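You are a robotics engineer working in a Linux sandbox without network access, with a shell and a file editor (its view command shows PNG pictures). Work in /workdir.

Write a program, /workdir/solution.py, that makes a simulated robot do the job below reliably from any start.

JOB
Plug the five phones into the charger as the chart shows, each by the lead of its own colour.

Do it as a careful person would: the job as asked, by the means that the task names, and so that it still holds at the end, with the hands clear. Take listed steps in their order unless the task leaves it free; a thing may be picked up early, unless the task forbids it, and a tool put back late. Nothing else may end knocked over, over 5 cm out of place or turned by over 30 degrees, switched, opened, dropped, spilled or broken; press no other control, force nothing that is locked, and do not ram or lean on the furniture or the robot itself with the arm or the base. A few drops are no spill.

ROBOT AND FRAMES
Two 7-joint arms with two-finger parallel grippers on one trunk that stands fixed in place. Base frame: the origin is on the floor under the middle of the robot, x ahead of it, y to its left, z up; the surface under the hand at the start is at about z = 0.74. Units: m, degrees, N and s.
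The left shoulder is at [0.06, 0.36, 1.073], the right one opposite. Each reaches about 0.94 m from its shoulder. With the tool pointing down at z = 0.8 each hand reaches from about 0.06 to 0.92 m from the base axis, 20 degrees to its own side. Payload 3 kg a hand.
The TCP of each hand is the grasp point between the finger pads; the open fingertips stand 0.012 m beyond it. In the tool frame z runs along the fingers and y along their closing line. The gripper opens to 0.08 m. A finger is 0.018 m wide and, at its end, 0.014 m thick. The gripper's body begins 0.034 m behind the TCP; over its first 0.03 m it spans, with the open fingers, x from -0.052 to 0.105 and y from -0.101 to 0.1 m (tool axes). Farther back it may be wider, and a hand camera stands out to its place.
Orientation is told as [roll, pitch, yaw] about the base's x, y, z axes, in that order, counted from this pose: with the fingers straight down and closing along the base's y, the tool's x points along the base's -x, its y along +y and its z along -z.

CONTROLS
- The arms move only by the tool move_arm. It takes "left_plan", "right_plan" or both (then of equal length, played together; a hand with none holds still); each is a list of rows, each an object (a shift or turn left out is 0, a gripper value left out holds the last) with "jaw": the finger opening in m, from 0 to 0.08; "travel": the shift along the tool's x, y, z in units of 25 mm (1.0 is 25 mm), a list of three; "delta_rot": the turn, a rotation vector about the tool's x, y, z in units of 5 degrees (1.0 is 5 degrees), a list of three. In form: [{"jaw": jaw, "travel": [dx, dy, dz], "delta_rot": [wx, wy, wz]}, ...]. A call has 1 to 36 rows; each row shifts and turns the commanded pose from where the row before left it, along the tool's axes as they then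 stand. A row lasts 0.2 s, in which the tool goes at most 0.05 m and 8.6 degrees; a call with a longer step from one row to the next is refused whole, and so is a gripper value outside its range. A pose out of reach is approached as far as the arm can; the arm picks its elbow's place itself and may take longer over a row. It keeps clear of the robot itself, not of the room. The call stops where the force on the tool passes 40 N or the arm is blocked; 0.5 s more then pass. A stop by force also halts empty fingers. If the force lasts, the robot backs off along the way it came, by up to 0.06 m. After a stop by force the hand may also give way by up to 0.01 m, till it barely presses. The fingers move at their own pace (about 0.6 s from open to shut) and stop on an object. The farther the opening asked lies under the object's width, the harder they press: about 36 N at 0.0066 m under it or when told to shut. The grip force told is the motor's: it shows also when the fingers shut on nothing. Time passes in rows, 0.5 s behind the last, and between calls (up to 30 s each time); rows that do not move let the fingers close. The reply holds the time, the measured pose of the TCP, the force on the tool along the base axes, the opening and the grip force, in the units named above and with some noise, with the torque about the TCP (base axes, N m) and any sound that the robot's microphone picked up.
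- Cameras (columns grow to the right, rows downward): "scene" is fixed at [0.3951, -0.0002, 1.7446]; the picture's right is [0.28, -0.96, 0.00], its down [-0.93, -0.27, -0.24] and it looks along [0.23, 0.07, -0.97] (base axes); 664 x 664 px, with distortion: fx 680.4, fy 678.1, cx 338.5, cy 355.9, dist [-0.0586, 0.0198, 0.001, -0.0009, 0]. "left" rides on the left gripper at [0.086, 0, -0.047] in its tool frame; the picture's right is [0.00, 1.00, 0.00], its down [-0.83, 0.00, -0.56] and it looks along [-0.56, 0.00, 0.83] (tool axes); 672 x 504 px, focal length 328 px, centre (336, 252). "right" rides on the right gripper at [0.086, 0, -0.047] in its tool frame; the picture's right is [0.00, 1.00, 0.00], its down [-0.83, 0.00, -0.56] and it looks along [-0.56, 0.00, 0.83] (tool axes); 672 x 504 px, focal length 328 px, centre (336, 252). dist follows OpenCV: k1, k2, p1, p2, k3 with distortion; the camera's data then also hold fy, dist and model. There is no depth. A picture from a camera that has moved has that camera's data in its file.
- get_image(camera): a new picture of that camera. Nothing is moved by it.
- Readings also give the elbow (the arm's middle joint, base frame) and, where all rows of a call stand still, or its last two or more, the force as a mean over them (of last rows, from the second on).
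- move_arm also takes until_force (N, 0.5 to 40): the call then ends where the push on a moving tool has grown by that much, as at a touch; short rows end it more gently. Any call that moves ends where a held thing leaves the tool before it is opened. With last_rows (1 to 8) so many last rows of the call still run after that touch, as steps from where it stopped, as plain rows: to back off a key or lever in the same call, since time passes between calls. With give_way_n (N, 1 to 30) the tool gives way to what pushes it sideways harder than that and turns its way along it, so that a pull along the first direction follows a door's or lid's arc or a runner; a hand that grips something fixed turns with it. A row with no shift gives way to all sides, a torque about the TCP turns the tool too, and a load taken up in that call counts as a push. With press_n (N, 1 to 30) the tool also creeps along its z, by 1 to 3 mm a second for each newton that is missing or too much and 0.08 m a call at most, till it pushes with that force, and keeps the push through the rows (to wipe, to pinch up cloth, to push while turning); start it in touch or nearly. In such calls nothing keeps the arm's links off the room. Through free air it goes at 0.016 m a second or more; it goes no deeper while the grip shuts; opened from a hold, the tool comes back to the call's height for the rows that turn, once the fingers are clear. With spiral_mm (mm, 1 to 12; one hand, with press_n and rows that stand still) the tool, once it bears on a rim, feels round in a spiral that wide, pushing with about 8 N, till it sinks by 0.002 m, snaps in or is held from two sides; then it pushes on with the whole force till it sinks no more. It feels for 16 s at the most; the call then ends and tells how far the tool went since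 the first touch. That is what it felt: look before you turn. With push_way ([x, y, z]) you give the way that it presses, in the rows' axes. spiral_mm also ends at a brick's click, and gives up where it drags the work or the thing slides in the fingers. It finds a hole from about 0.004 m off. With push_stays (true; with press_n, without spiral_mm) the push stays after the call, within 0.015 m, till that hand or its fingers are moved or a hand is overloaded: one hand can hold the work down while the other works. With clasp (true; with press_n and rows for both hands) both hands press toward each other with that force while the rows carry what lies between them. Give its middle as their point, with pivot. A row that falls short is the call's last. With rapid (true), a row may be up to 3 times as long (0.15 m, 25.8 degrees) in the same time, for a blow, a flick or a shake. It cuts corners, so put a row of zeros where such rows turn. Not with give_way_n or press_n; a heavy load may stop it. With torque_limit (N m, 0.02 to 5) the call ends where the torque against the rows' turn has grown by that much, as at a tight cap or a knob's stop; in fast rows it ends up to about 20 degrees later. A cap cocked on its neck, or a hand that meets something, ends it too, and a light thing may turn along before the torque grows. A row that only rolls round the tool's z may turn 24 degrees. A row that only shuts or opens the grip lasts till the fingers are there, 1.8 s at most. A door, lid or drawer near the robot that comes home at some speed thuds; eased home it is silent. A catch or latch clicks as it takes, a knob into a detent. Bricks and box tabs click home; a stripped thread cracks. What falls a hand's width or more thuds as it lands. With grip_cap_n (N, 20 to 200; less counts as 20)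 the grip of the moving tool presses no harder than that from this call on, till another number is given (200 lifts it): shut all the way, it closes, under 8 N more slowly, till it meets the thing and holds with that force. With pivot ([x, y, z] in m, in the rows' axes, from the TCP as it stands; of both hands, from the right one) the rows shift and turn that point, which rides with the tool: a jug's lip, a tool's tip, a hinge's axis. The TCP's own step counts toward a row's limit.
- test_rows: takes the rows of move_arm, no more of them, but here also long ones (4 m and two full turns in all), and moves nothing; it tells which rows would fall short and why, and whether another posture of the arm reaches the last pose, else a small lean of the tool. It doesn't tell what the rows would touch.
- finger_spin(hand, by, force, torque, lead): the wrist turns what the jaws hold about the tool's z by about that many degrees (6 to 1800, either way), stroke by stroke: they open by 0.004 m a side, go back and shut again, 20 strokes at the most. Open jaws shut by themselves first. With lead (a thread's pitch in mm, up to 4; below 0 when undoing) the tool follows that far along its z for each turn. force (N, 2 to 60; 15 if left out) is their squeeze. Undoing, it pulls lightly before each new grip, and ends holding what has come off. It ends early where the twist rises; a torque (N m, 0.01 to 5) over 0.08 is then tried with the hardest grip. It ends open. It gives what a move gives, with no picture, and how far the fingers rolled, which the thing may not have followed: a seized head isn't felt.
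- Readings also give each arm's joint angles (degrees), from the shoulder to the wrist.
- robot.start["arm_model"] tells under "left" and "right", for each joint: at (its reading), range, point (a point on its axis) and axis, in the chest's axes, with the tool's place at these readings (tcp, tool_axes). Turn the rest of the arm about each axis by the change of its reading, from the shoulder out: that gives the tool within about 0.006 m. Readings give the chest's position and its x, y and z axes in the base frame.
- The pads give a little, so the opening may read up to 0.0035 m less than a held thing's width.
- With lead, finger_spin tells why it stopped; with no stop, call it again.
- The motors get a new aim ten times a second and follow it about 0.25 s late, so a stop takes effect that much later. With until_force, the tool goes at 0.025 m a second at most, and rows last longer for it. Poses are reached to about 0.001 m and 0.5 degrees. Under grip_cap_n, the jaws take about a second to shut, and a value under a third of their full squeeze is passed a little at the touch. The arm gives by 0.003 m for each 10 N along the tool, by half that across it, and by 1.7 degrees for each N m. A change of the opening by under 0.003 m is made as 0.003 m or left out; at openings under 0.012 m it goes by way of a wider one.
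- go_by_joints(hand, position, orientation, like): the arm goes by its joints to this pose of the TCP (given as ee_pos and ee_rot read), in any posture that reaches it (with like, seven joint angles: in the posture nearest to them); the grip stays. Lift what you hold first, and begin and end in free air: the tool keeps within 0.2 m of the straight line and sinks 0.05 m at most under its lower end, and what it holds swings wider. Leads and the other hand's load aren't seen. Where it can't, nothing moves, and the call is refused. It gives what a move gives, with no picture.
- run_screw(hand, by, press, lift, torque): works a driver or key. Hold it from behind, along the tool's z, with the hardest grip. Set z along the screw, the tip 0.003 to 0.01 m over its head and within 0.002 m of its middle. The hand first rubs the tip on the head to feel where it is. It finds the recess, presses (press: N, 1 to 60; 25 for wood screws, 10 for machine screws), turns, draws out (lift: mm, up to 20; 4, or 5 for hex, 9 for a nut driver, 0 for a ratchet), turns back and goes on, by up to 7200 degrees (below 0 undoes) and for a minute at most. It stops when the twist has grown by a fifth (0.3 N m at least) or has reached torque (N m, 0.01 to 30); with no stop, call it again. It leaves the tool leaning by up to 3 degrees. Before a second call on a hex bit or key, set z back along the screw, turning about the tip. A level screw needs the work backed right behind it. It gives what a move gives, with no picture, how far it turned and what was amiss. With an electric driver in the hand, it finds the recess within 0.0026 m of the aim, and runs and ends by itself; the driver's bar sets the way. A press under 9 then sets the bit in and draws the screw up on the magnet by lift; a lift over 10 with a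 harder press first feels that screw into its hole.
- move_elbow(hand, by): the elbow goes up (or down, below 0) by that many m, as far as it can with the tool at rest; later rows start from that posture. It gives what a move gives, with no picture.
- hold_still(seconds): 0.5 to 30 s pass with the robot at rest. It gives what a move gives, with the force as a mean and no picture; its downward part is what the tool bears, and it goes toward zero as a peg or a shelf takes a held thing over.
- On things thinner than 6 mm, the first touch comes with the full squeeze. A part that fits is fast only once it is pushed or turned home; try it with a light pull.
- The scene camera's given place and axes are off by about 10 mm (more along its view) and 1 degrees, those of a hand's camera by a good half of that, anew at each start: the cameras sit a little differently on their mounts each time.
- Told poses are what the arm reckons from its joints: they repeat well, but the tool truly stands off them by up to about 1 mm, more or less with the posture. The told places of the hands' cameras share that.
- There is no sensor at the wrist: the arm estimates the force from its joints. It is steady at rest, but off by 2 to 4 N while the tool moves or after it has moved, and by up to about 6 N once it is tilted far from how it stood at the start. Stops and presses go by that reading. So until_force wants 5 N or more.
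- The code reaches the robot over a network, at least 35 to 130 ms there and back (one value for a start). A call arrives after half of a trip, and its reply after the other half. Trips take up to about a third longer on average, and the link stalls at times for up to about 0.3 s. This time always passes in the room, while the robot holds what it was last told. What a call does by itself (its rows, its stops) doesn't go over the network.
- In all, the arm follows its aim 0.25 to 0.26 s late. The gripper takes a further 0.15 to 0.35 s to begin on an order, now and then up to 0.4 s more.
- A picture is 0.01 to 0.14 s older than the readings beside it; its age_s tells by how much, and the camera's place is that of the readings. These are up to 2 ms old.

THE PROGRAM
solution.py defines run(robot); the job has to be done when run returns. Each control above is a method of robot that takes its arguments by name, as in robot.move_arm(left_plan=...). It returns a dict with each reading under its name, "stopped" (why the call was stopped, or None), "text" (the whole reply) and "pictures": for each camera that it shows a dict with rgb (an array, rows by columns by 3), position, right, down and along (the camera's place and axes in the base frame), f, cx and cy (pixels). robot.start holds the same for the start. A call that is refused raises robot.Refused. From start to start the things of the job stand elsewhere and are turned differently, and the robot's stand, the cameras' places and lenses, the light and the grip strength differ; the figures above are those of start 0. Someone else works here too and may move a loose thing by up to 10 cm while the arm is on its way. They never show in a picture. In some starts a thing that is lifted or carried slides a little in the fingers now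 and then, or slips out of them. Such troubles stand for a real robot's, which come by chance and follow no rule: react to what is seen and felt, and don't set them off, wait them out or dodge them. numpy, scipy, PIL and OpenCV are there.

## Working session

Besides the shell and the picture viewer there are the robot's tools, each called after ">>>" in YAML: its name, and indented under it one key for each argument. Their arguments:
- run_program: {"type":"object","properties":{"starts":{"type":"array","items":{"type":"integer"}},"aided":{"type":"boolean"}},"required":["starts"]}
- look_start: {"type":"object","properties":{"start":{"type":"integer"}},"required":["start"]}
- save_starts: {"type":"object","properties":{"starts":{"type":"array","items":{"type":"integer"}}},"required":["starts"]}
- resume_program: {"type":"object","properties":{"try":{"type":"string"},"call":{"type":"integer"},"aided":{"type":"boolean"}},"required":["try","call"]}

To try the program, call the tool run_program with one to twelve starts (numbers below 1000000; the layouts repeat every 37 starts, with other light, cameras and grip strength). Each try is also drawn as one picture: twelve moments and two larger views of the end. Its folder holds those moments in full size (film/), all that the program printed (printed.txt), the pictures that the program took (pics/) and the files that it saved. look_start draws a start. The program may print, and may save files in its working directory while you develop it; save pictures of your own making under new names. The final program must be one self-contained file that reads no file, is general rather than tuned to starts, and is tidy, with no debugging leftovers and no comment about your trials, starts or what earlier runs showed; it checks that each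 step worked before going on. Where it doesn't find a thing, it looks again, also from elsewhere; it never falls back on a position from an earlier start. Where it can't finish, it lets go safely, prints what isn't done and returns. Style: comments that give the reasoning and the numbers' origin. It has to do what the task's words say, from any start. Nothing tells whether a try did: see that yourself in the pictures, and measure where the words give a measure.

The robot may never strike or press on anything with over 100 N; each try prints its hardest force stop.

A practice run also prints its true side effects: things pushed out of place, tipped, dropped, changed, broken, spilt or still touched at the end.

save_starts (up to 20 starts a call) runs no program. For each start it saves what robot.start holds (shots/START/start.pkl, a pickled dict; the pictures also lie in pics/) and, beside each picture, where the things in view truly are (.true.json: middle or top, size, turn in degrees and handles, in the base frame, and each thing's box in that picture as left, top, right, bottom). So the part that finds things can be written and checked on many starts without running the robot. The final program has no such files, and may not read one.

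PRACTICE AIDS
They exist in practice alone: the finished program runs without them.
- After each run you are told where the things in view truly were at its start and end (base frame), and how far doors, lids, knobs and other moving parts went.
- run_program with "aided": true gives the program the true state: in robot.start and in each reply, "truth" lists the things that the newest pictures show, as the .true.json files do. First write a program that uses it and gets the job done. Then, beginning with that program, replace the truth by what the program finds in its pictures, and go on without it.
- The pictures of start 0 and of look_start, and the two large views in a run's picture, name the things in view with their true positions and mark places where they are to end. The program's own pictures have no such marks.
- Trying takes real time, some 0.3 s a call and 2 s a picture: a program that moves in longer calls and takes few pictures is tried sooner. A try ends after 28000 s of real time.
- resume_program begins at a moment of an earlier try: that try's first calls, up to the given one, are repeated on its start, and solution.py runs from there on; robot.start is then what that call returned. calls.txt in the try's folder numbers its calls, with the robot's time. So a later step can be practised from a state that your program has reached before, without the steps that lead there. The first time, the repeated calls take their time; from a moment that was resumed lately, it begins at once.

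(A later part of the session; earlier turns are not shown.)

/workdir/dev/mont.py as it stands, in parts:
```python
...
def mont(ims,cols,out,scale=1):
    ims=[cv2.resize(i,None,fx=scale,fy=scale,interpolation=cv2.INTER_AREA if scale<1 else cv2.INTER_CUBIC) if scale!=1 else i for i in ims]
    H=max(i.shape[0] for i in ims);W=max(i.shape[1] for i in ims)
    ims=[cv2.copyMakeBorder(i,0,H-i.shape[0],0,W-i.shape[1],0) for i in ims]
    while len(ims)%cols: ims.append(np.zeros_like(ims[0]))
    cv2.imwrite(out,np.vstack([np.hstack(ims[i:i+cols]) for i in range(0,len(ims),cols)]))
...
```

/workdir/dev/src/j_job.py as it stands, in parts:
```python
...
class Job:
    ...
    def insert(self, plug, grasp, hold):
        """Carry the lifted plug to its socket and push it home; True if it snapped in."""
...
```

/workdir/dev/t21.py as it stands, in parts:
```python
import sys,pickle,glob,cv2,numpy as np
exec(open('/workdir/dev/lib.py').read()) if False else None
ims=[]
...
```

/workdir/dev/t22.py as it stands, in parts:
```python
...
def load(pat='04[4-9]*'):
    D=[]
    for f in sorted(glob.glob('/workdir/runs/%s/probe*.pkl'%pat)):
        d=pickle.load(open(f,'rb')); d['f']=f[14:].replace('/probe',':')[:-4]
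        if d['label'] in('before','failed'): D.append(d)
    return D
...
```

>>> run_program:
  starts: [263,264,265,266,267,268,269,270,271,272,273,274]

```text
start 263: the program ran to its end; ended at 921 s after 487 calls; force stops 0; side effects: none; picture: runs/077_start263/film.png
truly, at the start (base frame, m): red charging lead middle [0.531, 0.045, 0.743]; red small plug middle [0.625, 0.153, 0.744], turned -57.0 degrees; red large plug middle [0.654, 0.087, 0.745], turned -50.0 degrees; yellow charging lead middle [0.607, 0.107, 0.742]; yellow small plug middle [0.74, 0.084, 0.744], turned -114.0 degrees; yellow large plug middle [0.715, 0.026, 0.744], turned -113.0 degrees; green charging lead middle [0.636, -0.111, 0.743]; green small plug middle [0.74, -0.023, 0.744], turned -67.0 degrees; green large plug middle [0.765, -0.082, 0.744], turned -67.0 degrees; blue charging lead middle [0.553, -0.167, 0.743]; blue small plug middle [0.687, -0.181, 0.744], turned -86.0 degrees; blue large plug middle [0.681, -0.121, 0.744], turned -83.0 degrees; white charging lead middle [0.628, -0.233, 0.743]; white small plug middle [0.718, -0.337, 0.744], turned -126.0 degrees; white large plug middle [0.753, -0.284, 0.744], turned -125.0 degrees; boxed battery middle [0.699, 0.36, 0.748], turned -90.0 degrees
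truly, at the end (base frame, m): red charging lead middle [0.706, 0.002, 0.766]; red small plug middle [0.776, 0.157, 0.774], turned -90.0 degrees; red large plug middle [0.777, -0.096, 0.774], turned -90.0 degrees; yellow charging lead middle [0.657, -0.044, 0.757]; yellow small plug middle [0.776, 0.073, 0.774], turned -90.0 degrees; yellow large plug middle [0.776, -0.156, 0.774], turned -90.0 degrees; green charging lead middle [0.675, -0.124, 0.756]; green small plug middle [0.776, -0.011, 0.774], turned -90.0 degrees; green large plug middle [0.776, -0.126, 0.774], turned -90.0 degrees; blue charging lead middle [0.648, -0.259, 0.755]; blue small plug middle [0.776, -0.301, 0.774], turned -90.0 degrees; blue large plug middle [0.777, -0.216, 0.774], turned -90.0 degrees; white charging lead middle [0.654, -0.284, 0.754]; white small plug middle [0.776, -0.385, 0.774], turned -90.0 degrees; white large plug middle [0.776, -0.186, 0.774], turned -90.0 degrees; brown box right front ear middle [0.563, 0.482, 0.741], turned to -0.0 degrees (shut 90.0, open 0.0)
truly, parts that move: brown box right front ear turns from 90 (shut) to 0 (open) degrees: -0 at the start, -0 to -0 on the way, -0 at the end; brown box right lid wing turns from 90 (shut) to 0 (open) degrees: 0 at the start, 0 to 0 on the way, 0 at the end
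All five phones are plugged in as the chart shows.

start 264: the program ran to its end; ended at 912 s after 480 calls; force stops 0; side effects: none; picture: runs/077_start264/film.png
truly, at the start (base frame, m): red charging lead middle [0.486, 0.06, 0.741]; red small plug middle [0.608, 0.118, 0.744], turned -78.0 degrees; red large plug middle [0.622, 0.055, 0.744], turned -78.0 degrees; yellow charging lead middle [0.625, 0.019, 0.743]; yellow small plug middle [0.739, 0.087, 0.744], turned -71.0 degrees; yellow large plug middle [0.76, 0.027, 0.744], turned -71.0 degrees; green charging lead middle [0.604, -0.106, 0.743]; green small plug middle [0.715, -0.028, 0.744], turned -68.0 degrees; green large plug middle [0.737, -0.088, 0.744], turned -68.0 degrees; blue charging lead middle [0.615, -0.186, 0.743]; blue small plug middle [0.751, -0.204, 0.744], turned -85.0 degrees; blue large plug middle [0.741, -0.143, 0.744], turned -81.0 degrees; white charging lead middle [0.496, -0.224, 0.742]; white small plug middle [0.629, -0.249, 0.744], turned -87.0 degrees; white large plug middle [0.628, -0.185, 0.745], turned -86.0 degrees; boxed battery middle [0.699, 0.41, 0.748], turned -90.0 degrees
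truly, at the end (base frame, m): red charging lead middle [0.661, 0.081, 0.757]; red small plug middle [0.776, 0.207, 0.774], turned -90.0 degrees; red large plug middle [0.776, -0.045, 0.774], turned -90.0 degrees; yellow charging lead middle [0.657, 0.014, 0.755]; yellow small plug middle [0.776, 0.123, 0.774], turned -90.0 degrees; yellow large plug middle [0.777, -0.106, 0.774], turned -90.0 degrees; green charging lead middle [0.664, -0.065, 0.755]; green small plug middle [0.776, 0.039, 0.774], turned -90.0 degrees; green large plug middle [0.777, -0.076, 0.774], turned -90.0 degrees; blue charging lead middle [0.651, -0.195, 0.754]; blue small plug middle [0.776, -0.251, 0.774], turned -90.0 degrees; blue large plug middle [0.777, -0.166, 0.774], turned -90.0 degrees; white charging lead middle [0.653, -0.233, 0.758]; white small plug middle [0.776, -0.335, 0.774], turned -90.0 degrees; white large plug middle [0.777, -0.136, 0.774], turned -90.0 degrees; brown box right front ear middle [0.563, 0.532, 0.741], turned to -0.0 degrees (shut 90.0, open 0.0)
truly, parts that move: brown box right front ear turns from 90 (shut) to 0 (open) degrees: -0 at the start, -0 to -0 on the way, -0 at the end
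The large blue plug did not go in, and has to be taken anew.
The large blue plug has slipped in the fingers, or out of them.
All five phones are plugged in as the chart shows.

start 265: the program ran to its end; ended at 696 s after 374 calls; force stops 0; side effects: none; picture: runs/077_start265/film.png
truly, at the start (base frame, m): red charging lead middle [0.542, 0.398, 0.742]; red small plug middle [0.673, 0.363, 0.744], turned -118.0 degrees; red large plug middle [0.643, 0.307, 0.744], turned -118.0 degrees; yellow charging lead middle [0.624, 0.25, 0.742]; yellow small plug middle [0.752, 0.294, 0.744], turned -84.0 degrees; yellow large plug middle [0.759, 0.231, 0.744], turned -84.0 degrees; green charging lead middle [0.566, 0.159, 0.742]; green small plug middle [0.697, 0.125, 0.744], turned -118.0 degrees; green large plug middle [0.667, 0.068, 0.744], turned -118.0 degrees; blue charging lead middle [0.581, -0.017, 0.742]; blue small plug middle [0.689, -0.099, 0.744], turned -114.0 degrees; blue large plug middle [0.715, -0.041, 0.744], turned -114.0 degrees; white charging lead middle [0.572, -0.201, 0.742]; white small plug middle [0.707, -0.219, 0.744], turned -84.0 degrees; white large plug middle [0.7, -0.155, 0.744], turned -84.0 degrees; boxed battery middle [0.699, 0.56, 0.748], turned -90.0 degrees
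truly, at the end (base frame, m): red charging lead middle [0.66, 0.23, 0.758]; red small plug middle [0.776, 0.357, 0.774], turned -90.0 degrees; red large plug middle [0.776, 0.104, 0.774], turned -90.0 degrees; yellow charging lead middle [0.657, 0.162, 0.755]; yellow small plug middle [0.776, 0.273, 0.774], turned -90.0 degrees; yellow large plug middle [0.776, 0.044, 0.774], turned -90.0 degrees; green charging lead middle [0.647, 0.132, 0.756]; green small plug middle [0.776, 0.189, 0.774], turned -90.0 degrees; green large plug middle [0.776, 0.074, 0.774], turned -90.0 degrees; blue charging lead middle [0.647, -0.063, 0.755]; blue small plug middle [0.776, -0.101, 0.774], turned -90.0 degrees; blue large plug middle [0.777, -0.016, 0.774], turned -90.0 degrees; white charging lead middle [0.653, -0.086, 0.758]; white small plug middle [0.776, -0.185, 0.774], turned -90.0 degrees; white large plug middle [0.776, 0.014, 0.774], turned -90.0 degrees; phone body middle [0.577, -0.468, 0.748], turned -90.0 degrees
All five phones are plugged in as the chart shows.

start 266: the program ran to its end; ended at 746 s after 392 calls; force stops 0; side effects: none; picture: runs/077_start266/film.png
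truly, at the start (base frame, m): red charging lead middle [0.549, 0.193, 0.742]; red small plug middle [0.683, 0.174, 0.744], turned -112.0 degrees; red large plug middle [0.66, 0.115, 0.744], turned -112.0 degrees; yellow charging lead middle [0.484, 0.044, 0.742]; yellow small plug middle [0.62, 0.041, 0.744], turned -105.0 degrees; yellow large plug middle [0.604, -0.021, 0.744], turned -105.0 degrees; green charging lead middle [0.533, -0.203, 0.743]; green small plug middle [0.63, -0.102, 0.744], turned -58.0 degrees; green large plug middle [0.656, -0.159, 0.744], turned -58.0 degrees; blue charging lead middle [0.545, -0.28, 0.743]; blue small plug middle [0.678, -0.27, 0.744], turned -77.0 degrees; blue large plug middle [0.662, -0.208, 0.744], turned -70.0 degrees; white charging lead middle [0.542, -0.409, 0.742]; white small plug middle [0.673, -0.373, 0.744], turned -61.0 degrees; white large plug middle [0.642, -0.317, 0.744], turned -61.0 degrees; boxed battery middle [0.649, 0.36, 0.748], turned -90.0 degrees
truly, at the end (base frame, m): red charging lead middle [0.611, 0.031, 0.757]; red small plug middle [0.726, 0.157, 0.774], turned -90.0 degrees; red large plug middle [0.727, -0.095, 0.774], turned -90.0 degrees; yellow charging lead middle [0.607, -0.04, 0.756]; yellow small plug middle [0.726, 0.073, 0.774], turned -90.0 degrees; yellow large plug middle [0.726, -0.156, 0.774], turned -90.0 degrees; green charging lead middle [0.609, -0.107, 0.755]; green small plug middle [0.726, -0.011, 0.774], turned -90.0 degrees; green large plug middle [0.727, -0.126, 0.774], turned -90.0 degrees; blue charging lead middle [0.601, -0.232, 0.755]; blue small plug middle [0.726, -0.301, 0.774], turned -90.0 degrees; blue large plug middle [0.727, -0.216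, 0.774], turned -90.0 degrees; white charging lead middle [0.603, -0.286, 0.757]; white small plug middle [0.726, -0.385, 0.774], turned -90.0 degrees; white large plug middle [0.727, -0.186, 0.774], turned -90.0 degrees; brown box right front ear middle [0.513, 0.482, 0.741], turned to -0.0 degrees (shut 90.0, open 0.0)
truly, parts that move: brown box right front ear turns from 90 (shut) to 0 (open) degrees: -0 at the start, -0 to -0 on the way, -0 at the end; brown box right side turns from 90 (shut) to 0 (open) degrees: 0 at the start, 0 to 0 on the way, 0 at the end
All five phones are plugged in as the chart shows.

start 267: the program ran to its end; ended at 1634 s after 962 calls; force stops 0; side effects: none; picture: runs/077_start267/film.png
truly, at the start (base frame, m): red charging lead middle [0.526, 0.362, 0.742]; red small plug middle [0.659, 0.388, 0.744], turned -92.0 degrees; red large plug middle [0.656, 0.324, 0.744], turned -92.0 degrees; yellow charging lead middle [0.518, 0.197, 0.742]; yellow small plug middle [0.645, 0.243, 0.744], turned -84.0 degrees; yellow large plug middle [0.653, 0.18, 0.744], turned -84.0 degrees; green charging lead middle [0.626, 0.062, 0.743]; green small plug middle [0.73, 0.148, 0.744], turned -64.0 degrees; green large plug middle [0.758, 0.091, 0.744], turned -64.0 degrees; blue charging lead middle [0.63, -0.027, 0.743]; blue small plug middle [0.755, -0.081, 0.744], turned -100.0 degrees; blue large plug middle [0.765, -0.017, 0.744], turned -98.0 degrees; white charging lead middle [0.512, -0.09, 0.743]; white small plug middle [0.647, -0.105, 0.744], turned -83.0 degrees; white large plug middle [0.638, -0.04, 0.745], turned -82.0 degrees; phone body middle [0.577, -0.468, 0.748], turned -90.0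 degrees
truly, at the end (base frame, m): red charging lead middle [0.66, 0.232, 0.757]; red small plug middle [0.776, 0.357, 0.774], turned -90.0 degrees; red large plug middle [0.776, 0.104, 0.774], turned -91.0 degrees; yellow charging lead middle [0.666, 0.161, 0.763]; yellow small plug middle [0.776, 0.273, 0.774], turned -89.0 degrees; yellow large plug middle [0.717, 0.03, 0.75], turned -39.0 degrees; green charging lead middle [0.683, 0.081, 0.755]; green small plug middle [0.776, 0.189, 0.774], turned -90.0 degrees; green large plug middle [0.775, 0.074, 0.773], turned -92.0 degrees; blue charging lead middle [0.658, -0.041, 0.753]; blue small plug middle [0.776, -0.101, 0.774], turned -90.0 degrees; blue large plug middle [0.776, -0.015, 0.774], turned -94.0 degrees; white charging lead middle [0.652, -0.091, 0.757]; white small plug middle [0.776, -0.185, 0.774], turned -90.0 degrees; white large plug middle [0.775, 0.012, 0.774], turned -81.0 degrees; phone body middle [0.577, -0.468, 0.748], turned -90.0 degrees
The fingers did not get hold of the large blue plug.
The large blue plug did not go in, and has to be taken anew.
The large green plug has come out again.
The fingers did not get hold of the large blue plug.
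The large yellow plug has come out again.
Not done: no loose plug can be seen and taken. Plugs that are not in: yellow large.

start 268: the program ran to its end; ended at 926 s after 467 calls; force stops 0; side effects: none; picture: runs/077_start268/film.png
truly, at the start (base frame, m): red charging lead middle [0.547, 0.196, 0.742]; red small plug middle [0.647, 0.288, 0.744], turned -61.0 degrees; red large plug middle [0.678, 0.233, 0.744], turned -61.0 degrees; yellow charging lead middle [0.53, 0.007, 0.743]; yellow small plug middle [0.665, 0.048, 0.744], turned -84.0 degrees; yellow large plug middle [0.659, -0.02, 0.745], turned -86.0 degrees; green charging lead middle [0.619, 0.004, 0.743]; green small plug middle [0.756, -0.001, 0.744], turned -106.0 degrees; green large plug middle [0.735, -0.062, 0.744], turned -102.0 degrees; blue charging lead middle [0.524, -0.059, 0.744]; blue small plug middle [0.637, -0.135, 0.744], turned -109.0 degrees; blue large plug middle [0.659, -0.074, 0.744], turned -109.0 degrees; white charging lead middle [0.611, -0.297, 0.742]; white small plug middle [0.746, -0.278, 0.744], turned -68.0 degrees; white large plug middle [0.722, -0.218, 0.744], turned -68.0 degrees
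truly, at the end (base frame, m): red charging lead middle [0.66, 0.131, 0.759]; red small plug middle [0.776, 0.257, 0.774], turned -90.0 degrees; red large plug middle [0.776, 0.004, 0.775], turned -91.0 degrees; yellow charging lead middle [0.657, 0.055, 0.756]; yellow small plug middle [0.776, 0.173, 0.774], turned -90.0 degrees; yellow large plug middle [0.776, -0.056, 0.774], turned -90.0 degrees; green charging lead middle [0.648, 0.041, 0.756]; green small plug middle [0.776, 0.089, 0.774], turned -90.0 degrees; green large plug middle [0.776, -0.026, 0.775], turned -91.0 degrees; blue charging lead middle [0.647, -0.163, 0.756]; blue small plug middle [0.776, -0.201, 0.774], turned -90.0 degrees; blue large plug middle [0.777, -0.116, 0.774], turned -90.0 degrees; white charging lead middle [0.653, -0.186, 0.759]; white small plug middle [0.776, -0.285, 0.774], turned -90.0 degrees; white large plug middle [0.776, -0.086, 0.775], turned -89.0 degrees; phone body middle [0.577, -0.568, 0.748], turned -90.0 degrees
truly, parts that move: brown box right front ear turns from 90 (shut) to 0 (open) degrees: -0 at the start, -0 to -0 on the way, -0 at the end
All five phones are plugged in as the chart shows.

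start 269: the program ran to its end; ended at 1403 s after 711 calls; force stops 0; side effects: none; picture: runs/077_start269/film.png
truly, at the start (base frame, m): red charging lead middle [0.526, 0.146, 0.742]; red small plug middle [0.649, 0.204, 0.744], turned -78.0 degrees; red large plug middle [0.662, 0.141, 0.744], turned -78.0 degrees; yellow charging lead middle [0.446, -0.045, 0.742]; yellow small plug middle [0.581, -0.037, 0.744], turned -100.0 degrees; yellow large plug middle [0.57, -0.1, 0.744], turned -100.0 degrees; green charging lead middle [0.491, -0.146, 0.742]; green small plug middle [0.628, -0.107, 0.744], turned -83.0 degrees; green large plug middle [0.617, -0.166, 0.744], turned -88.0 degrees; blue charging lead middle [0.558, -0.193, 0.745]; blue small plug middle [0.626, -0.089, 0.75], turned -26.0 degrees; blue large plug middle [0.693, -0.186, 0.744], turned -88.0 degrees; white charging lead middle [0.585, -0.292, 0.743]; white small plug middle [0.678, -0.391, 0.744], turned -123.0 degrees; white large plug middle [0.713, -0.337, 0.744], turned -121.0 degrees; boxed battery middle [0.649, 0.36, 0.748], turned -90.0 degrees
truly, at the end (base frame, m): red charging lead middle [0.611, 0.032, 0.756]; red small plug middle [0.726, 0.157, 0.774], turned -90.0 degrees; red large plug middle [0.726, -0.096, 0.774], turned -90.0 degrees; yellow charging lead middle [0.608, -0.042, 0.754]; yellow small plug middle [0.726, 0.073, 0.774], turned -90.0 degrees; yellow large plug middle [0.727, -0.155, 0.774], turned -90.0 degrees; green charging lead middle [0.609, -0.074, 0.761]; green small plug middle [0.726, -0.011, 0.774], turned -90.0 degrees; green large plug middle [0.727, -0.125, 0.774], turned 90.0 degrees; blue charging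 lead middle [0.612, -0.228, 0.757]; blue small plug middle [0.726, -0.3, 0.774], turned -90.0 degrees; blue large plug middle [0.726, -0.216, 0.774], turned -90.0 degrees; white charging lead middle [0.604, -0.287, 0.757]; white small plug middle [0.726, -0.385, 0.774], turned -90.0 degrees; white large plug middle [0.727, -0.186, 0.774], turned -90.0 degrees; brown box right side middle [0.593, 0.482, 0.741], turned to 0.0 degrees (shut 90.0, open 0.0)
truly, parts that move: brown box right side turns from 90 (shut) to 0 (open) degrees: 0 at the start, 0 to 0 on the way, 0 at the end
The fingers did not get hold of the small green plug.
The large green plug did not go in, and has to be taken anew.
The fingers did not get hold of the small green plug.
The small green plug has slipped in the fingers, or out of them.
All five phones are plugged in as the chart shows.

start 270: the program ran to its end; ended at 802 s after 413 calls; force stops 0; side effects: none; picture: runs/077_start270/film.png
truly, at the start (base frame, m): red charging lead middle [0.477, 0.213, 0.743]; red small plug middle [0.612, 0.211, 0.744], turned -105.0 degrees; red large plug middle [0.596, 0.149, 0.745], turned -105.0 degrees; yellow charging lead middle [0.585, 0.146, 0.742]; yellow small plug middle [0.721, 0.143, 0.744], turned -105.0 degrees; yellow large plug middle [0.705, 0.081, 0.744], turned -105.0 degrees; green charging lead middle [0.544, -0.011, 0.742]; green small plug middle [0.677, 0.01, 0.744], turned -95.0 degrees; green large plug middle [0.672, -0.054, 0.744], turned -95.0 degrees; blue charging lead middle [0.595, -0.147, 0.742]; blue small plug middle [0.683, -0.25, 0.744], turned -126.0 degrees; blue large plug middle [0.721, -0.198, 0.744], turned -126.0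 degrees; white charging lead middle [0.543, -0.39, 0.742]; white small plug middle [0.675, -0.358, 0.744], turned -63.0 degrees; white large plug middle [0.646, -0.301, 0.744], turned -63.0 degrees
truly, at the end (base frame, m): red charging lead middle [0.611, 0.081, 0.757]; red small plug middle [0.726, 0.207, 0.774], turned -90.0 degrees; red large plug middle [0.726, -0.045, 0.774], turned -90.0 degrees; yellow charging lead middle [0.607, 0.009, 0.757]; yellow small plug middle [0.726, 0.123, 0.774], turned -90.0 degrees; yellow large plug middle [0.727, -0.106, 0.774], turned -90.0 degrees; green charging lead middle [0.598, -0.021, 0.755]; green small plug middle [0.726, 0.039, 0.774], turned -90.0 degrees; green large plug middle [0.726, -0.076, 0.774], turned -90.0 degrees; blue charging lead middle [0.597, -0.213, 0.755]; blue small plug middle [0.726, -0.251, 0.774], turned -90.0 degrees; blue large plug middle [0.727, -0.166, 0.774], turned -90.0 degrees; white charging lead middle [0.603, -0.236, 0.758]; white small plug middle [0.726, -0.335, 0.774], turned -90.0 degrees; white large plug middle [0.727, -0.136, 0.774], turned -90.0 degrees; brown box right side middle [0.593, 0.532, 0.741], turned to 0.0 degrees (shut 90.0, open 0.0)
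truly, parts that move: brown box right front ear turns from 90 (shut) to 0 (open) degrees: -0 at the start, -0 to -0 on the way, -0 at the end; brown box right side turns from 90 (shut) to 0 (open) degrees: 0 at the start, 0 to 0 on the way, 0 at the end
All five phones are plugged in as the chart shows.

start 271: the program ran to its end; ended at 810 s after 430 calls; force stops 0; side effects: none; picture: runs/077_start271/film.png
truly, at the start (base frame, m): red charging lead middle [0.485, 0.252, 0.742]; red small plug middle [0.594, 0.333, 0.744], turned -67.0 degrees; red large plug middle [0.619, 0.274, 0.744], turned -67.0 degrees; yellow charging lead middle [0.482, 0.1, 0.742]; yellow small plug middle [0.601, 0.164, 0.744], turned -76.0 degrees; yellow large plug middle [0.617, 0.102, 0.744], turned -76.0 degrees; green charging lead middle [0.527, -0.005, 0.742]; green small plug middle [0.651, 0.048, 0.744], turned -80.0 degrees; green large plug middle [0.662, -0.015, 0.744], turned -80.0 degrees; blue charging lead middle [0.501, -0.118, 0.742]; blue small plug middle [0.637, -0.123, 0.744], turned -78.0 degrees; blue large plug middle [0.623, -0.06, 0.744], turned -78.0 degrees; white charging lead middle [0.418, -0.153, 0.741]; white small plug middle [0.555, -0.166, 0.744], turned -82.0 degrees; white large plug middle [0.543, -0.103, 0.744], turned -80.0 degrees; boxed battery middle [0.649, 0.51, 0.748], turned -90.0 degrees
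truly, at the end (base frame, m): red charging lead middle [0.61, 0.181, 0.758]; red small plug middle [0.726, 0.307, 0.774], turned -90.0 degrees; red large plug middle [0.726, 0.054, 0.774], turned -90.0 degrees; yellow charging lead middle [0.607, 0.11, 0.757]; yellow small plug middle [0.726, 0.223, 0.774], turned -90.0 degrees; yellow large plug middle [0.727, -0.006, 0.774], turned -90.0 degrees; green charging lead middle [0.598, 0.078, 0.755]; green small plug middle [0.726, 0.139, 0.774], turned -90.0 degrees; green large plug middle [0.726, 0.024, 0.774], turned -90.0 degrees; blue charging lead middle [0.597, -0.115, 0.757]; blue small plug middle [0.726, -0.151, 0.774], turned -90.0 degrees; blue large plug middle [0.727, -0.066, 0.774], turned -90.0 degrees; white charging lead middle [0.603, -0.135, 0.755]; white small plug middle [0.726, -0.235, 0.774], turned -90.0 degrees; white large plug middle [0.726, -0.036, 0.774], turned -90.0 degrees; phone body middle [0.527, -0.518, 0.748], turned -90.0 degrees
All five phones are plugged in as the chart shows.

start 272: the program ran to its end; ended at 867 s after 444 calls; force stops 0; side effects: none; picture: runs/077_start272/film.png
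truly, at the start (base frame, m): red charging lead middle [0.589, 0.154, 0.742]; red small plug middle [0.722, 0.18, 0.744], turned -92.0 degrees; red large plug middle [0.72, 0.116, 0.744], turned -92.0 degrees; yellow charging lead middle [0.472, -0.078, 0.742]; yellow small plug middle [0.563, 0.022, 0.744], turned -56.0 degrees; yellow large plug middle [0.6, -0.031, 0.744], turned -56.0 degrees; green charging lead middle [0.523, -0.173, 0.743]; green small plug middle [0.626, -0.086, 0.744], turned -61.0 degrees; green large plug middle [0.654, -0.143, 0.744], turned -67.0 degrees; blue charging lead middle [0.517, -0.249, 0.743]; blue small plug middle [0.645, -0.295, 0.744], turned -97.0 degrees; blue large plug middle [0.651, -0.232, 0.744], turned -94.0 degrees; white charging lead middle [0.595, -0.334, 0.742]; white small plug middle [0.693, -0.325, 0.744], turned -109.0 degrees; white large plug middle [0.714, -0.265, 0.744], turned -109.0 degrees; phone body middle [0.527, -0.668, 0.748], turned -90.0 degrees
truly, at the end (base frame, m): red charging lead middle [0.61, 0.031, 0.758]; red small plug middle [0.726, 0.157, 0.774], turned -90.0 degrees; red large plug middle [0.726, -0.095, 0.775], turned -90.0 degrees; yellow charging lead middle [0.607, -0.041, 0.757]; yellow small plug middle [0.726, 0.073, 0.774], turned -90.0 degrees; yellow large plug middle [0.727, -0.156, 0.774], turned -90.0 degrees; green charging lead middle [0.604, -0.099, 0.755]; green small plug middle [0.726, -0.011, 0.774], turned -90.0 degrees; green large plug middle [0.726, -0.126, 0.774], turned -90.0 degrees; blue charging lead middle [0.611, -0.221, 0.753]; blue small plug middle [0.726, -0.301, 0.774], turned -90.0 degrees; blue large plug middle [0.726, -0.216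, 0.774], turned -90.0 degrees; white charging lead middle [0.617, -0.32, 0.758]; white small plug middle [0.726, -0.385, 0.774], turned -90.0 degrees; white large plug middle [0.727, -0.186, 0.774], turned -90.0 degrees; boxed battery middle [0.649, 0.36, 0.748], turned -90.0 degrees
truly, parts that move: brown box right front ear turns from 90 (shut) to 0 (open) degrees: -0 at the start, -0 to -0 on the way, -0 at the end
All five phones are plugged in as the chart shows.

start 273: the program ran to its end; ended at 847 s after 444 calls; force stops 0; side effects: none; picture: runs/077_start273/film.png
truly, at the start (base frame, m): red charging lead middle [0.544, 0.231, 0.743]; red small plug middle [0.657, 0.304, 0.744], turned -71.0 degrees; red large plug middle [0.679, 0.248, 0.745], turned -75.0 degrees; yellow charging lead middle [0.594, 0.201, 0.744]; yellow small plug middle [0.717, 0.145, 0.744], turned -128.0 degrees; yellow large plug middle [0.678, 0.094, 0.744], turned -128.0 degrees; green charging lead middle [0.543, 0.014, 0.742]; green small plug middle [0.675, -0.011, 0.744], turned -114.0 degrees; green large plug middle [0.649, -0.07, 0.744], turned -114.0 degrees; blue charging lead middle [0.592, -0.184, 0.742]; blue small plug middle [0.717, -0.246, 0.744], turned -90.0 degrees; blue large plug middle [0.717, -0.182, 0.744], turned -90.0 degrees; white charging lead middle [0.515, -0.312, 0.742]; white small plug middle [0.65, -0.297, 0.744], turned -70.0 degrees; white large plug middle [0.628, -0.237, 0.744], turned -70.0 degrees
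truly, at the end (base frame, m): red charging lead middle [0.611, 0.131, 0.757]; red small plug middle [0.726, 0.257, 0.774], turned -90.0 degrees; red large plug middle [0.726, 0.004, 0.774], turned -90.0 degrees; yellow charging lead middle [0.607, 0.06, 0.757]; yellow small plug middle [0.726, 0.173, 0.773], turned -90.0 degrees; yellow large plug middle [0.727, -0.056, 0.774], turned -90.0 degrees; green charging lead middle [0.598, 0.034, 0.755]; green small plug middle [0.726, 0.089, 0.774], turned -90.0 degrees; green large plug middle [0.726, -0.026, 0.774], turned -90.0 degrees; blue charging lead middle [0.6, -0.135, 0.757]; blue small plug middle [0.726, -0.201, 0.774], turned -90.0 degrees; blue large plug middle [0.727, -0.116, 0.774], turned -90.0 degrees; white charging lead middle [0.603, -0.187, 0.755]; white small plug middle [0.726, -0.285, 0.774], turned -90.0 degrees; white large plug middle [0.727, -0.085, 0.774], turned -90.0 degrees; phone body middle [0.527, -0.568, 0.748], turned -90.0 degrees
truly, parts that move: brown box right front ear turns from 90 (shut) to 0 (open) degrees: -0 at the start, -0 to -0 on the way, -0 at the end; brown box inner wall turns from 90 (shut) to 0 (open) degrees: -0 at the start, -0 to -0 on the way, -0 at the end
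All five phones are plugged in as the chart shows.

start 274: the program ran to its end; ended at 744 s after 389 calls; force stops 0; side effects: none; picture: runs/077_start274/film.png
truly, at the start (base frame, m): red charging lead middle [0.594, 0.111, 0.744]; red small plug middle [0.692, 0.203, 0.744], turned -63.0 degrees; red large plug middle [0.726, 0.148, 0.745], turned -62.0 degrees; yellow charging lead middle [0.616, 0.086, 0.743]; yellow small plug middle [0.751, 0.108, 0.744], turned -96.0 degrees; yellow large plug middle [0.745, 0.04, 0.744], turned -92.0 degrees; green charging lead middle [0.631, -0.122, 0.742]; green small plug middle [0.75, -0.058, 0.744], turned -75.0 degrees; green large plug middle [0.766, -0.12, 0.744], turned -75.0 degrees; blue charging lead middle [0.56, -0.266, 0.742]; blue small plug middle [0.691, -0.234, 0.744], turned -63.0 degrees; blue large plug middle [0.662, -0.177, 0.744], turned -63.0 degrees; white charging lead middle [0.514, -0.416, 0.742]; white small plug middle [0.649, -0.403, 0.744], turned -71.0 degrees; white large plug middle [0.628, -0.343, 0.744], turned -71.0 degrees; phone body middle [0.577, -0.668, 0.748], turned -90.0 degrees
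truly, at the end (base frame, m): red charging lead middle [0.661, 0.031, 0.757]; red small plug middle [0.776, 0.157, 0.774], turned -90.0 degrees; red large plug middle [0.777, -0.096, 0.774], turned -90.0 degrees; yellow charging lead middle [0.657, -0.039, 0.759]; yellow small plug middle [0.776, 0.073, 0.774], turned -90.0 degrees; yellow large plug middle [0.776, -0.156, 0.775], turned -91.0 degrees; green charging lead middle [0.648, -0.065, 0.755]; green small plug middle [0.776, -0.011, 0.774], turned -90.0 degrees; green large plug middle [0.776, -0.126, 0.774], turned -90.0 degrees; blue charging lead middle [0.647, -0.263, 0.755]; blue small plug middle [0.776, -0.301, 0.774], turned -90.0 degrees; blue large plug middle [0.776, -0.216, 0.774], turned -90.0 degrees; white charging lead middle [0.653, -0.287, 0.758]; white small plug middle [0.776, -0.385, 0.774], turned -90.0 degrees; white large plug middle [0.777, -0.186, 0.774], turned -90.0 degrees; brown box right side middle [0.643, 0.482, 0.741], turned to 0.0 degrees (shut 90.0, open 0.0)
truly, parts that move: brown box right front ear turns from 90 (shut) to 0 (open) degrees: -0 at the start, -0 to -0 on the way, -0 at the end; brown box right side turns from 90 (shut) to 0 (open) degrees: 0 at the start, 0 to 0 on the way, 0 at the end
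All five phones are plugged in as the chart shows.
```

```bash
cd /workdir; ls runs/077_start267/pics/*.png | wc -l; head -c 1500 runs/077_start267/calls.txt; cat dev/mont.py; ls dev; cat dev/xh.py | head -60
```

```text
254
1 1.8 s move_arm
2 4.1 s move_arm
3 6.6 s move_arm
4 6.7 s get_image
5 8.6 s move_arm
6 8.7 s get_image
7 10.9 s move_arm
8 11.0 s get_image
9 13.7 s move_arm
10 16.2 s move_arm
11 16.2 s get_image
12 18.0 s move_arm
13 18.0 s get_image
14 20.3 s move_arm
15 20.4 s get_image
16 23.3 s move_arm
17 27.5 s move_arm
18 27.5 s get_image
19 29.3 s move_arm
20 29.3 s get_image
21 30.9 s move_arm
22 30.9 s get_image
23 32.5 s move_arm
24 32.5 s get_image
25 33.9 s move_arm
26 33.9 s get_image
27 37.5 s move_arm
28 40.8 s move_arm
29 40.8 s get_image
30 42.6 s move_arm
31 42.6 s get_image
32 44.2 s move_arm
33 44.2 s get_image
34 45.8 s move_arm
35 45.8 s get_image
36 47.2 s move_arm
37 47.2 s get_image
38 51.3 s move_arm
39 54.6 s move_arm
40 54.7 s get_image
41 57.8 s move_arm
42 61.6 s move_arm
43 61.6 s get_image
44 65.2 s move_arm
45 69.0 s move_arm
46 69.1 s get_image
47 72.0 s move_arm
48 72.1 s get_image
49 77.6 s move_arm
50 79.1 s move_arm
51 79.2 s get_image
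52 81.4 s move_arm
53 84.0 s move_arm
54 86.2 s move_arm
55 87.5 s move_arm
56 89.1 s move_arm
57 91.2 s move_arm
58 93.0 s move_arm
59 93.9 s move_arm
60 94.8 s move_arm
61 96.6 s move_arm
62 97.7 s move_arm
63 102.2 s move_arm
64 104.6 s move_arm
65 106.3 s move_arm
66 107.5 s move_arm
67 109.4 s move_arm
68 109.5 s get_image
69 112.4 s move_arm
70 112.5 s get_image
71 117.2 s move_arm
72 118.7 s move_arm
73 118.8 s get_image
74 121.0 s move_arm
75 123.6 s move_arm
76 125.7 s move_arm
77 127.1 s move_arm
78 128.6 s moimport sys,cv2,numpy as np
def mont(ims,cols,out,scale=1):
    ims=[cv2.resize(i,None,fx=scale,fy=scale,interpolation=cv2.INTER_AREA if scale<1 else cv2.INTER_CUBIC) if scale!=1 else i for i in ims]
    H=max(i.shape[0] for i in ims);W=max(i.shape[1] for i in ims)
    ims=[cv2.copyMakeBorder(i,0,H-i.shape[0],0,W-i.shape[1],0) for i in ims]
    while len(ims)%cols: ims.append(np.zeros_like(ims[0]))
    cv2.imwrite(out,np.vstack([np.hstack(ims[i:i+cols]) for i in range(0,len(ims),cols)]))
if __name__=='__main__':
    mont([cv2.imread(f) for f in sys.argv[4:]],int(sys.argv[2]),sys.argv[1],float(sys.argv[3]))
base.py
cal.pkl
crop.py
e1.py
e2.py
e3.py
e4.py
e5.py
e6.py
final.sh
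final_v12.py
final_v8.py
geo.py
lg.py
lib.py
mk.sh
mont.py
near.py
pose.py
ps.py
q.sh
sp.py
src
src_v10
src_v11
src_v12
src_v2
src_v3
src_v4
src_v5
src_v6
src_v7
src_v8
src_v9
t1.py
t10.py
t11.py
t12.py
t13.py
t14.py
t15.py
t16.py
t17.py
t18.py
t19.py
t2.py
t20.py
t21.py
t22.py
t23.py
t24.py
t25.py
t26.py
t27.py
t28.py
t29.py
t3.py
t30.py
t31.py
t32.py
t33.py
t34.py
t35.py
t36.py
t4.py
t5.py
t6.py
t7.py
t8.py
t9.py
x1.py
x2.py
x20.py
x21.py
x22.py
x23.py
x24.py
x25.py
x26.py
x27.py
x3.py
x30.py
x31.py
x32.py
x33.py
x4.py
x5.py
xf.py
xh.py
z_dev.py
z_probe.py

def restore(robot, folder, seated):
    st=pickle.load(open('/workdir/runs/%s/state.pkl'%folder,'rb'))
    arms=[Arm(robot,h) for h in SIDE] if 'arm_model' in robot.start else None
    if arms is None:
        s0=pickle.load(open('/workdir/shots/0/start.pkl','rb'))
        for k in ('arm_model','chest position','chest axes'): robot.start.setdefault(k,s0[k])
        arms=[Arm(robot,h) for h in SIDE]
    r=robot.hold_still(seconds=0.5)
    for a in arms:
        a.mount=st['mounts'][a.hand]; a.frame=Frame(*st['frames'][a.hand]); a.reply=r
    job=Job(arms,st['sockets']); job.seated=set(seated)
    return job
def shot(arm,name):
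    v=View(arm.picture(),arm.mount); cv2.imwrite(name+'.png',v.rgb[...,::-1]); pickle.dump((v.picture,arm.mount),open(name+'.pkl','wb')); return v
def tru(arm,name):
    r=arm.robot.get_image(camera='scene')
    r2=arm.robot.get_image(camera=arm.hand)
    for t in r2.get('truth',[])+r.get('truth',[]):
        if t['name']==name: return {k:v for k,v in t.items() if k not in('name','box','size')}
def force(arm):
    arm.reply=arm.robot.hold_still(seconds=0.6); return np.array(arm.reply[arm.hand+'_wrist_force'])
def pick(job,key,height=None):
    job.survey(*SURVEYS[0]); plug=job.plugs[key]; socket=job.sockets[key]
    g=job.grasps(plug,job.table,job.arms).on_body(socket); arm=g.arm
    plug,table=job.look_closely(arm,plug,g.frame)
    g=job.grasps(plug,table,[arm]).on_body(socket)
    if height: g=g._replace(height=height)
    print('take',job.take(g),g.pitch,g.height,arm.gap)
    held=(plug.frame.origin + SHAPES[plug.kind].height / 2 * UP - arm.tcp) @ arm.axes * [1, 0, 1]
    job.lift(plug,g)
    return arm,plug,g,held
def rel(arm,home): return np.round((arm.tcp-home)/MM,1).tolist()
def shove(arm,home,extra=14):
    x=arm.tcp[0]
    st=arm.move((np.r_[home[0]+extra*MM,arm.tcp[1:]],arm.axes),step=0.002,until_force=28,rest=0)
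    print(' shove',rel(arm,home),np.round(arm.reply[arm.hand+'_wrist_force']),arm.heard('snap'),arm.heard('pop'),(st or '')[:60]); return arm.heard('snap')
def F(arm): return np.round(arm.reply[arm.hand+'_wrist_force']).astype(int).tolist()
```

```bash
cd /workdir && cat > dev/sv.py <<'E'
# list pictures of a run with camera position/height; prints survey pairs
import sys,glob,json,os,numpy as np
d=sys.argv[1]
fs=sorted(glob.glob(d+'/pics/*.json'),key=lambda f:int(os.path.basename(f).split('_')[0]))
out=[]
for f in fs:
    j=json.load(open(f)); p=j.get('position') or j.get('camera',{}).get('position')
    out.append((os.path.basename(f)[:-5],np.round(p,3).tolist() if p is not None else None))
for n,p in out: print(n,p,end=' | ')
E
python3 dev/sv.py runs/077_start267 | cut -c1-12000
```

```text
000_left [0.429, 0.287, 1.146] | 000_scene [0.335, 0.714, 1.384] | 000_right [0.511, -0.169, 1.081] | 005_left [0.397, 0.2, 0.975] | 007_left [0.397, 0.2, 0.975] | 009_left [0.488, 0.099, 1.022] | 013_right [0.399, -0.2, 0.976] | 015_right [0.399, -0.2, 0.976] | 018_right [0.488, -0.1, 1.022] | 022_left [0.588, 0.142, 0.906] | 024_left [0.638, 0.272, 0.855] | 026_left [0.637, 0.171, 0.856] | 028_left [0.638, 0.061, 0.855] | 031_left [0.583, 0.081, 0.839] | 035_right [0.589, -0.059, 0.905] | 037_right [0.638, -0.189, 0.855] | 039_right [0.638, -0.087, 0.856] | 041_right [0.637, 0.022, 0.855] | 044_right [0.584, 0.0, 0.839] | 048_left [0.669, 0.113, 1.061] | 052_right [0.671, 0.013, 1.06] | 056_left [0.572, 0.242, 1.024] | 059_right [0.575, -0.088, 1.025] | 063_left [0.609, 0.24, 0.922] | 085_left [0.572, 0.244, 1.026] | 087_right [0.573, -0.086, 1.024] | 091_right [0.612, -0.11, 0.922] | 110_right [0.572, -0.088, 1.026] | 113_left [0.573, 0.243, 1.026] | 116_right [0.693, -0.07, 0.908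] | 134_right [0.572, -0.086, 1.025] | 137_left [0.572, 0.242, 1.025] | 140_left [0.622, 0.39, 0.922] | 158_left [0.572, 0.243, 1.024] | 160_right [0.574, -0.086, 1.025] | 164_left [0.632, 0.183, 0.922] | 177_left [0.571, 0.243, 1.025] | 180_right [0.573, -0.086, 1.024] | 183_left [0.699, 0.131, 0.921] | 201_left [0.572, 0.243, 1.025] | 203_right [0.574, -0.086, 1.025] | 207_left [0.681, 0.002, 0.892] | 220_left [0.573, 0.244, 1.025] | 222_right [0.573, -0.087, 1.026] | 226_left [0.705, 0.057, 0.916] | 239_left [0.572, 0.242, 1.025] | 241_right [0.574, -0.086, 1.025] | 244_left [0.67, 0.043, 0.921] | 254_left [0.66, 0.075, 0.814] | 262_left [0.57, 0.243, 1.025] | 264_right [0.573, -0.087, 1.025] | 267_left [0.68, 0.044, 0.901] | 280_left [0.571, 0.244, 1.025] | 282_right [0.574, -0.086, 1.027] | 286_left [0.634, 0.058, 0.922] | 298_left [0.571, 0.243, 1.026] | 301_right [0.572, -0.086, 1.026] | 304_right [0.622, -0.051, 0.923] | 317_right [0.573, -0.088, 1.026] | 319_left [0.572, 0.244, 1.025] | 322_right [0.644, 0.058, 0.886] | 332_right [0.573, -0.085, 1.027] | 334_left [0.572, 0.243, 1.025] | 337_left [0.678, 0.088, 0.916] | 349_left [0.655, -0.016, 0.818] | 357_left [0.656, -0.016, 0.81] | 365_left [0.657, -0.016, 0.817] | 373_left [0.662, -0.015, 0.825] | 381_left [0.571, 0.243, 1.026] | 383_right [0.573, -0.086, 1.025] | 392_left [0.58, 0.234, 0.921] | 403_left [0.655, 0.04, 0.818] | 411_left [0.571, 0.244, 1.025] | 413_right [0.573, -0.087, 1.025] | 416_left [0.643, 0.11, 0.922] | 429_left [0.571, 0.242, 1.026] | 431_right [0.574, -0.087, 1.024] | 439_left [0.684, 0.098, 0.909] | 451_left [0.655, 0.076, 0.805] | 458_left [0.571, 0.243, 1.025] | 460_right [0.573, -0.086, 1.024] | 469_left [0.619, 0.32, 0.92] | 478_left [0.654, 0.107, 0.818] | 485_left [0.571, 0.242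, 1.026] | 487_right [0.573, -0.087, 1.025] | 490_right [0.656, 0.071, 0.908] | 508_right [0.573, -0.086, 1.025] | 510_left [0.572, 0.244, 1.025] | 513_right [0.643, 0.042, 0.902] | 525_right [0.656, -0.016, 0.819] | 536_right [0.573, -0.087, 1.026] | 538_left [0.572, 0.243, 1.025] | 547_left [0.608, -0.147, 0.922] | 558_left [0.654, 0.017, 0.819] | 565_left [0.572, 0.243, 1.026] | 567_right [0.572, -0.086, 1.025] | 569_left [0.512, 0.344, 1.045] | 571_right [0.514, -0.177, 1.046] | 574_left [0.582, 0.174, 0.963] | 576_right [0.584, -0.126, 0.964] | 584_left [0.683, 0.003, 0.915] | 586_left [0.571, 0.243, 1.025] | 588_right [0.573, -0.086, 1.025] | 590_left [0.512, 0.343, 1.045] | 592_right [0.513, -0.177, 1.046] | 594_left [0.582, 0.174, 0.964] | 596_right [0.583, -0.126, 0.964] | 605_left [0.682, 0.005, 0.915] | 607_left [0.572, 0.243, 1.027] | 609_right [0.574, -0.086, 1.025] | 611_left [0.513, 0.343, 1.046] | 613_right [0.514, -0.177, 1.046] | 615_left [0.582, 0.174, 0.963] | 617_right [0.584, -0.126, 0.964] | 625_left [0.684, 0.003, 0.915] | 627_left [0.572, 0.243, 1.025] | 629_right [0.574, -0.087, 1.026] | 631_left [0.512, 0.343, 1.046] | 633_right [0.514, -0.176, 1.047] | 635_left [0.581, 0.174, 0.963] | 637_right [0.583, -0.127, 0.963] | 646_left [0.683, 0.004, 0.916] | 648_left [0.571, 0.243, 1.024] | 650_right [0.574, -0.086, 1.024] | 652_left [0.512, 0.344, 1.046] | 654_right [0.514, -0.177, 1.046] | 656_left [0.582, 0.173, 0.963] | 658_right [0.582, -0.127, 0.964] | 666_left [0.683, 0.003, 0.916] | 668_left [0.572, 0.244, 1.025] | 670_right [0.572, -0.087, 1.027] | 672_left [0.512, 0.343, 1.045] | 674_right [0.513, -0.176, 1.046] | 677_left [0.582, 0.174, 0.963] | 679_right [0.584, -0.127, 0.964] | 687_left [0.683, 0.003, 0.915] | 689_left [0.572, 0.244, 1.026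] | 691_right [0.572, -0.085, 1.025] | 693_left [0.512, 0.343, 1.045] | 695_right [0.513, -0.177, 1.046] | 697_left [0.582, 0.174, 0.964] | 699_right [0.583, -0.127, 0.963] | 707_left [0.684, 0.003, 0.915] | 709_left [0.571, 0.243, 1.026] | 711_right [0.574, -0.086, 1.026] | 714_left [0.511, 0.344, 1.045] | 716_right [0.513, -0.176, 1.046] | 718_left [0.583, 0.173, 0.964] | 720_right [0.584, -0.127, 0.964] | 728_left [0.683, 0.003, 0.916] | 730_left [0.573, 0.244, 1.025] | 732_right [0.574, -0.087, 1.026] | 734_left [0.512, 0.343, 1.047] | 736_right [0.513, -0.177, 1.045] | 738_left [0.583, 0.173, 0.964] | 740_right [0.583, -0.126, 0.964] | 748_left [0.684, 0.004, 0.915] | 750_left [0.571, 0.242, 1.026] | 753_right [0.573, -0.087, 1.026] | 755_left [0.512, 0.344, 1.045] | 757_right [0.513, -0.176, 1.046] | 759_left [0.582, 0.173, 0.964] | 761_right [0.583, -0.127, 0.963] | 769_left [0.684, 0.003, 0.916] | 771_left [0.571, 0.244, 1.026] | 773_right [0.574, -0.086, 1.025] | 775_left [0.512, 0.344, 1.045] | 777_right [0.512, -0.177, 1.046] | 779_left [0.583, 0.174, 0.963] | 781_right [0.584, -0.127, 0.964] | 789_left [0.684, 0.003, 0.916] | 791_left [0.571, 0.244, 1.024] | 793_right [0.572, -0.086, 1.025] | 796_left [0.512, 0.344, 1.046] | 798_right [0.513, -0.177, 1.046] | 800_left [0.581, 0.173, 0.964] | 802_right [0.584, -0.127, 0.964] | 810_left [0.683, 0.004, 0.914] | 812_left [0.573, 0.244, 1.026] | 814_right [0.573, -0.085, 1.026] | 816_left [0.511, 0.344, 1.045] | 818_right [0.514, -0.177, 1.045] | 820_left [0.584, 0.174, 0.962] | 822_right [0.584, -0.126, 0.964] | 830_left [0.683, 0.004, 0.915] | 832_left [0.571, 0.244, 1.025] | 834_right [0.571, -0.086, 1.025] | 836_left [0.512, 0.343, 1.046] | 838_right [0.513, -0.177, 1.046] | 841_left [0.582, 0.173, 0.964] | 843_right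 [0.583, -0.127, 0.964] | 851_left [0.684, 0.004, 0.915] | 853_left [0.571, 0.243, 1.025] | 855_right [0.574, -0.086, 1.026] | 857_left [0.512, 0.344, 1.046] | 859_right [0.513, -0.177, 1.046] | 861_left [0.582, 0.173, 0.964] | 863_right [0.583, -0.126, 0.963] | 871_left [0.683, 0.006, 0.916] | 873_left [0.571, 0.244, 1.026] | 875_right [0.573, -0.086, 1.026] | 877_left [0.513, 0.343, 1.046] | 879_right [0.514, -0.177, 1.046] | 881_left [0.582, 0.173, 0.964] | 883_right [0.584, -0.127, 0.964] | 892_left [0.684, 0.003, 0.914] | 894_left [0.572, 0.244, 1.026] | 896_right [0.573, -0.086, 1.023] | 898_left [0.512, 0.344, 1.045] | 900_right [0.514, -0.178, 1.047] | 902_left [0.583, 0.173, 0.964] | 904_right [0.584, -0.127, 0.963] | 912_left [0.683, 0.003, 0.915] | 914_left [0.572, 0.244, 1.025] | 916_right [0.573, -0.087, 1.026] | 918_left [0.512, 0.344, 1.046] | 920_right [0.513, -0.177, 1.046] | 922_left [0.583, 0.173, 0.963] | 924_right [0.584, -0.126, 0.964] | 932_left [0.684, 0.004, 0.916] | 934_left [0.572, 0.244, 1.026] | 937_right [0.574, -0.086, 1.024] | 939_left [0.512, 0.344, 1.045] | 941_right [0.514, -0.178, 1.045] | 943_left [0.582, 0.173, 0.963] | 945_right [0.583, -0.126, 0.964] | 953_left [0.683, 0.005, 0.916] | 955_left [0.573, 0.244, 1.026] | 957_right [0.574, -0.087, 1.027] | 959_left [0.512, 0.344, 1.046] | 961_right [0.513, -0.177, 1.046] | 963_left [0.582, 0.173, 0.964] | 965_right [0.583, -0.126, 0.965] | 973_right [0.663, -0.01, 0.901] | 975_right [0.573, -0.086, 1.026] | 977_left [0.573, 0.244, 1.025] | 979_left [0.512, 0.344, 1.046] | 981_right [0.513, -0.177, 1.046] | 983_left [0.582, 0.173, 0.963] | 985_right [0.583, -0.126, 0.963] | 994_left [0.684, 0.004, 0.916] | 996_left [0.571, 0.243, 1.026] | 998_right [0.574, -0.087, 1.026] | 1000_left [0.511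, 0.343, 1.045] | 1002_right [0.513, -0.177, 1.046] | 1004_left [0.583, 0.173, 0.963] | 1006_right [0.583, -0.126, 0.963] | 1014_right [0.664, -0.01, 0.902] | 1016_right [0.573, -0.088, 1.026] | 1018_left [0.573, 0.245, 1.025] | 1020_left [0.512, 0.343, 1.046] | 1022_right [0.514, -0.176, 1.046] | 1024_left [0.582, 0.174, 0.963] | 1026_right [0.583, -0.126, 0.963] | 
```

```bash
cd /workdir && cat > dev/sm.py <<'E'
# montage of crops of the given pictures: sm.py out folder cols x0 y0 x1 y1 scale names...
import sys,cv2
sys.path.insert(0,'/workdir/dev'); from mont import mont
out,d,cols=sys.argv[1:4]; x0,y0,x1,y1=map(int,sys.argv[4:8]); sc=float(sys.argv[8])
ims=[]
for n in sys.argv[9:]:
    im=cv2.imread(f'{d}/pics/{n}.png')[y0:y1,x0:x1].copy(); im=cv2.resize(im,None,fx=sc,fy=sc,interpolation=cv2.INTER_AREA if sc<1 else cv2.INTER_CUBIC)
    cv2.putText(im,n,(4,16),0,0.55,(0,0,0),2); ims.append(im)
mont(ims,int(cols),out)
E
python3 dev/sm.py v/a.png runs/077_start267 4 180 60 672 420 0.9 059_right 110_right 134_right 180_right 203_right 222_right 241_right 264_right 282_right 301_right 317_right 332_right 383_right 413_right 431_right 460_right
python3 dev/sm.py v/b.png runs/077_start267 3 180 60 672 420 1.2 460_right 487_right 508_right 536_right 567_right 1016_right
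```

```text
(no output)
```

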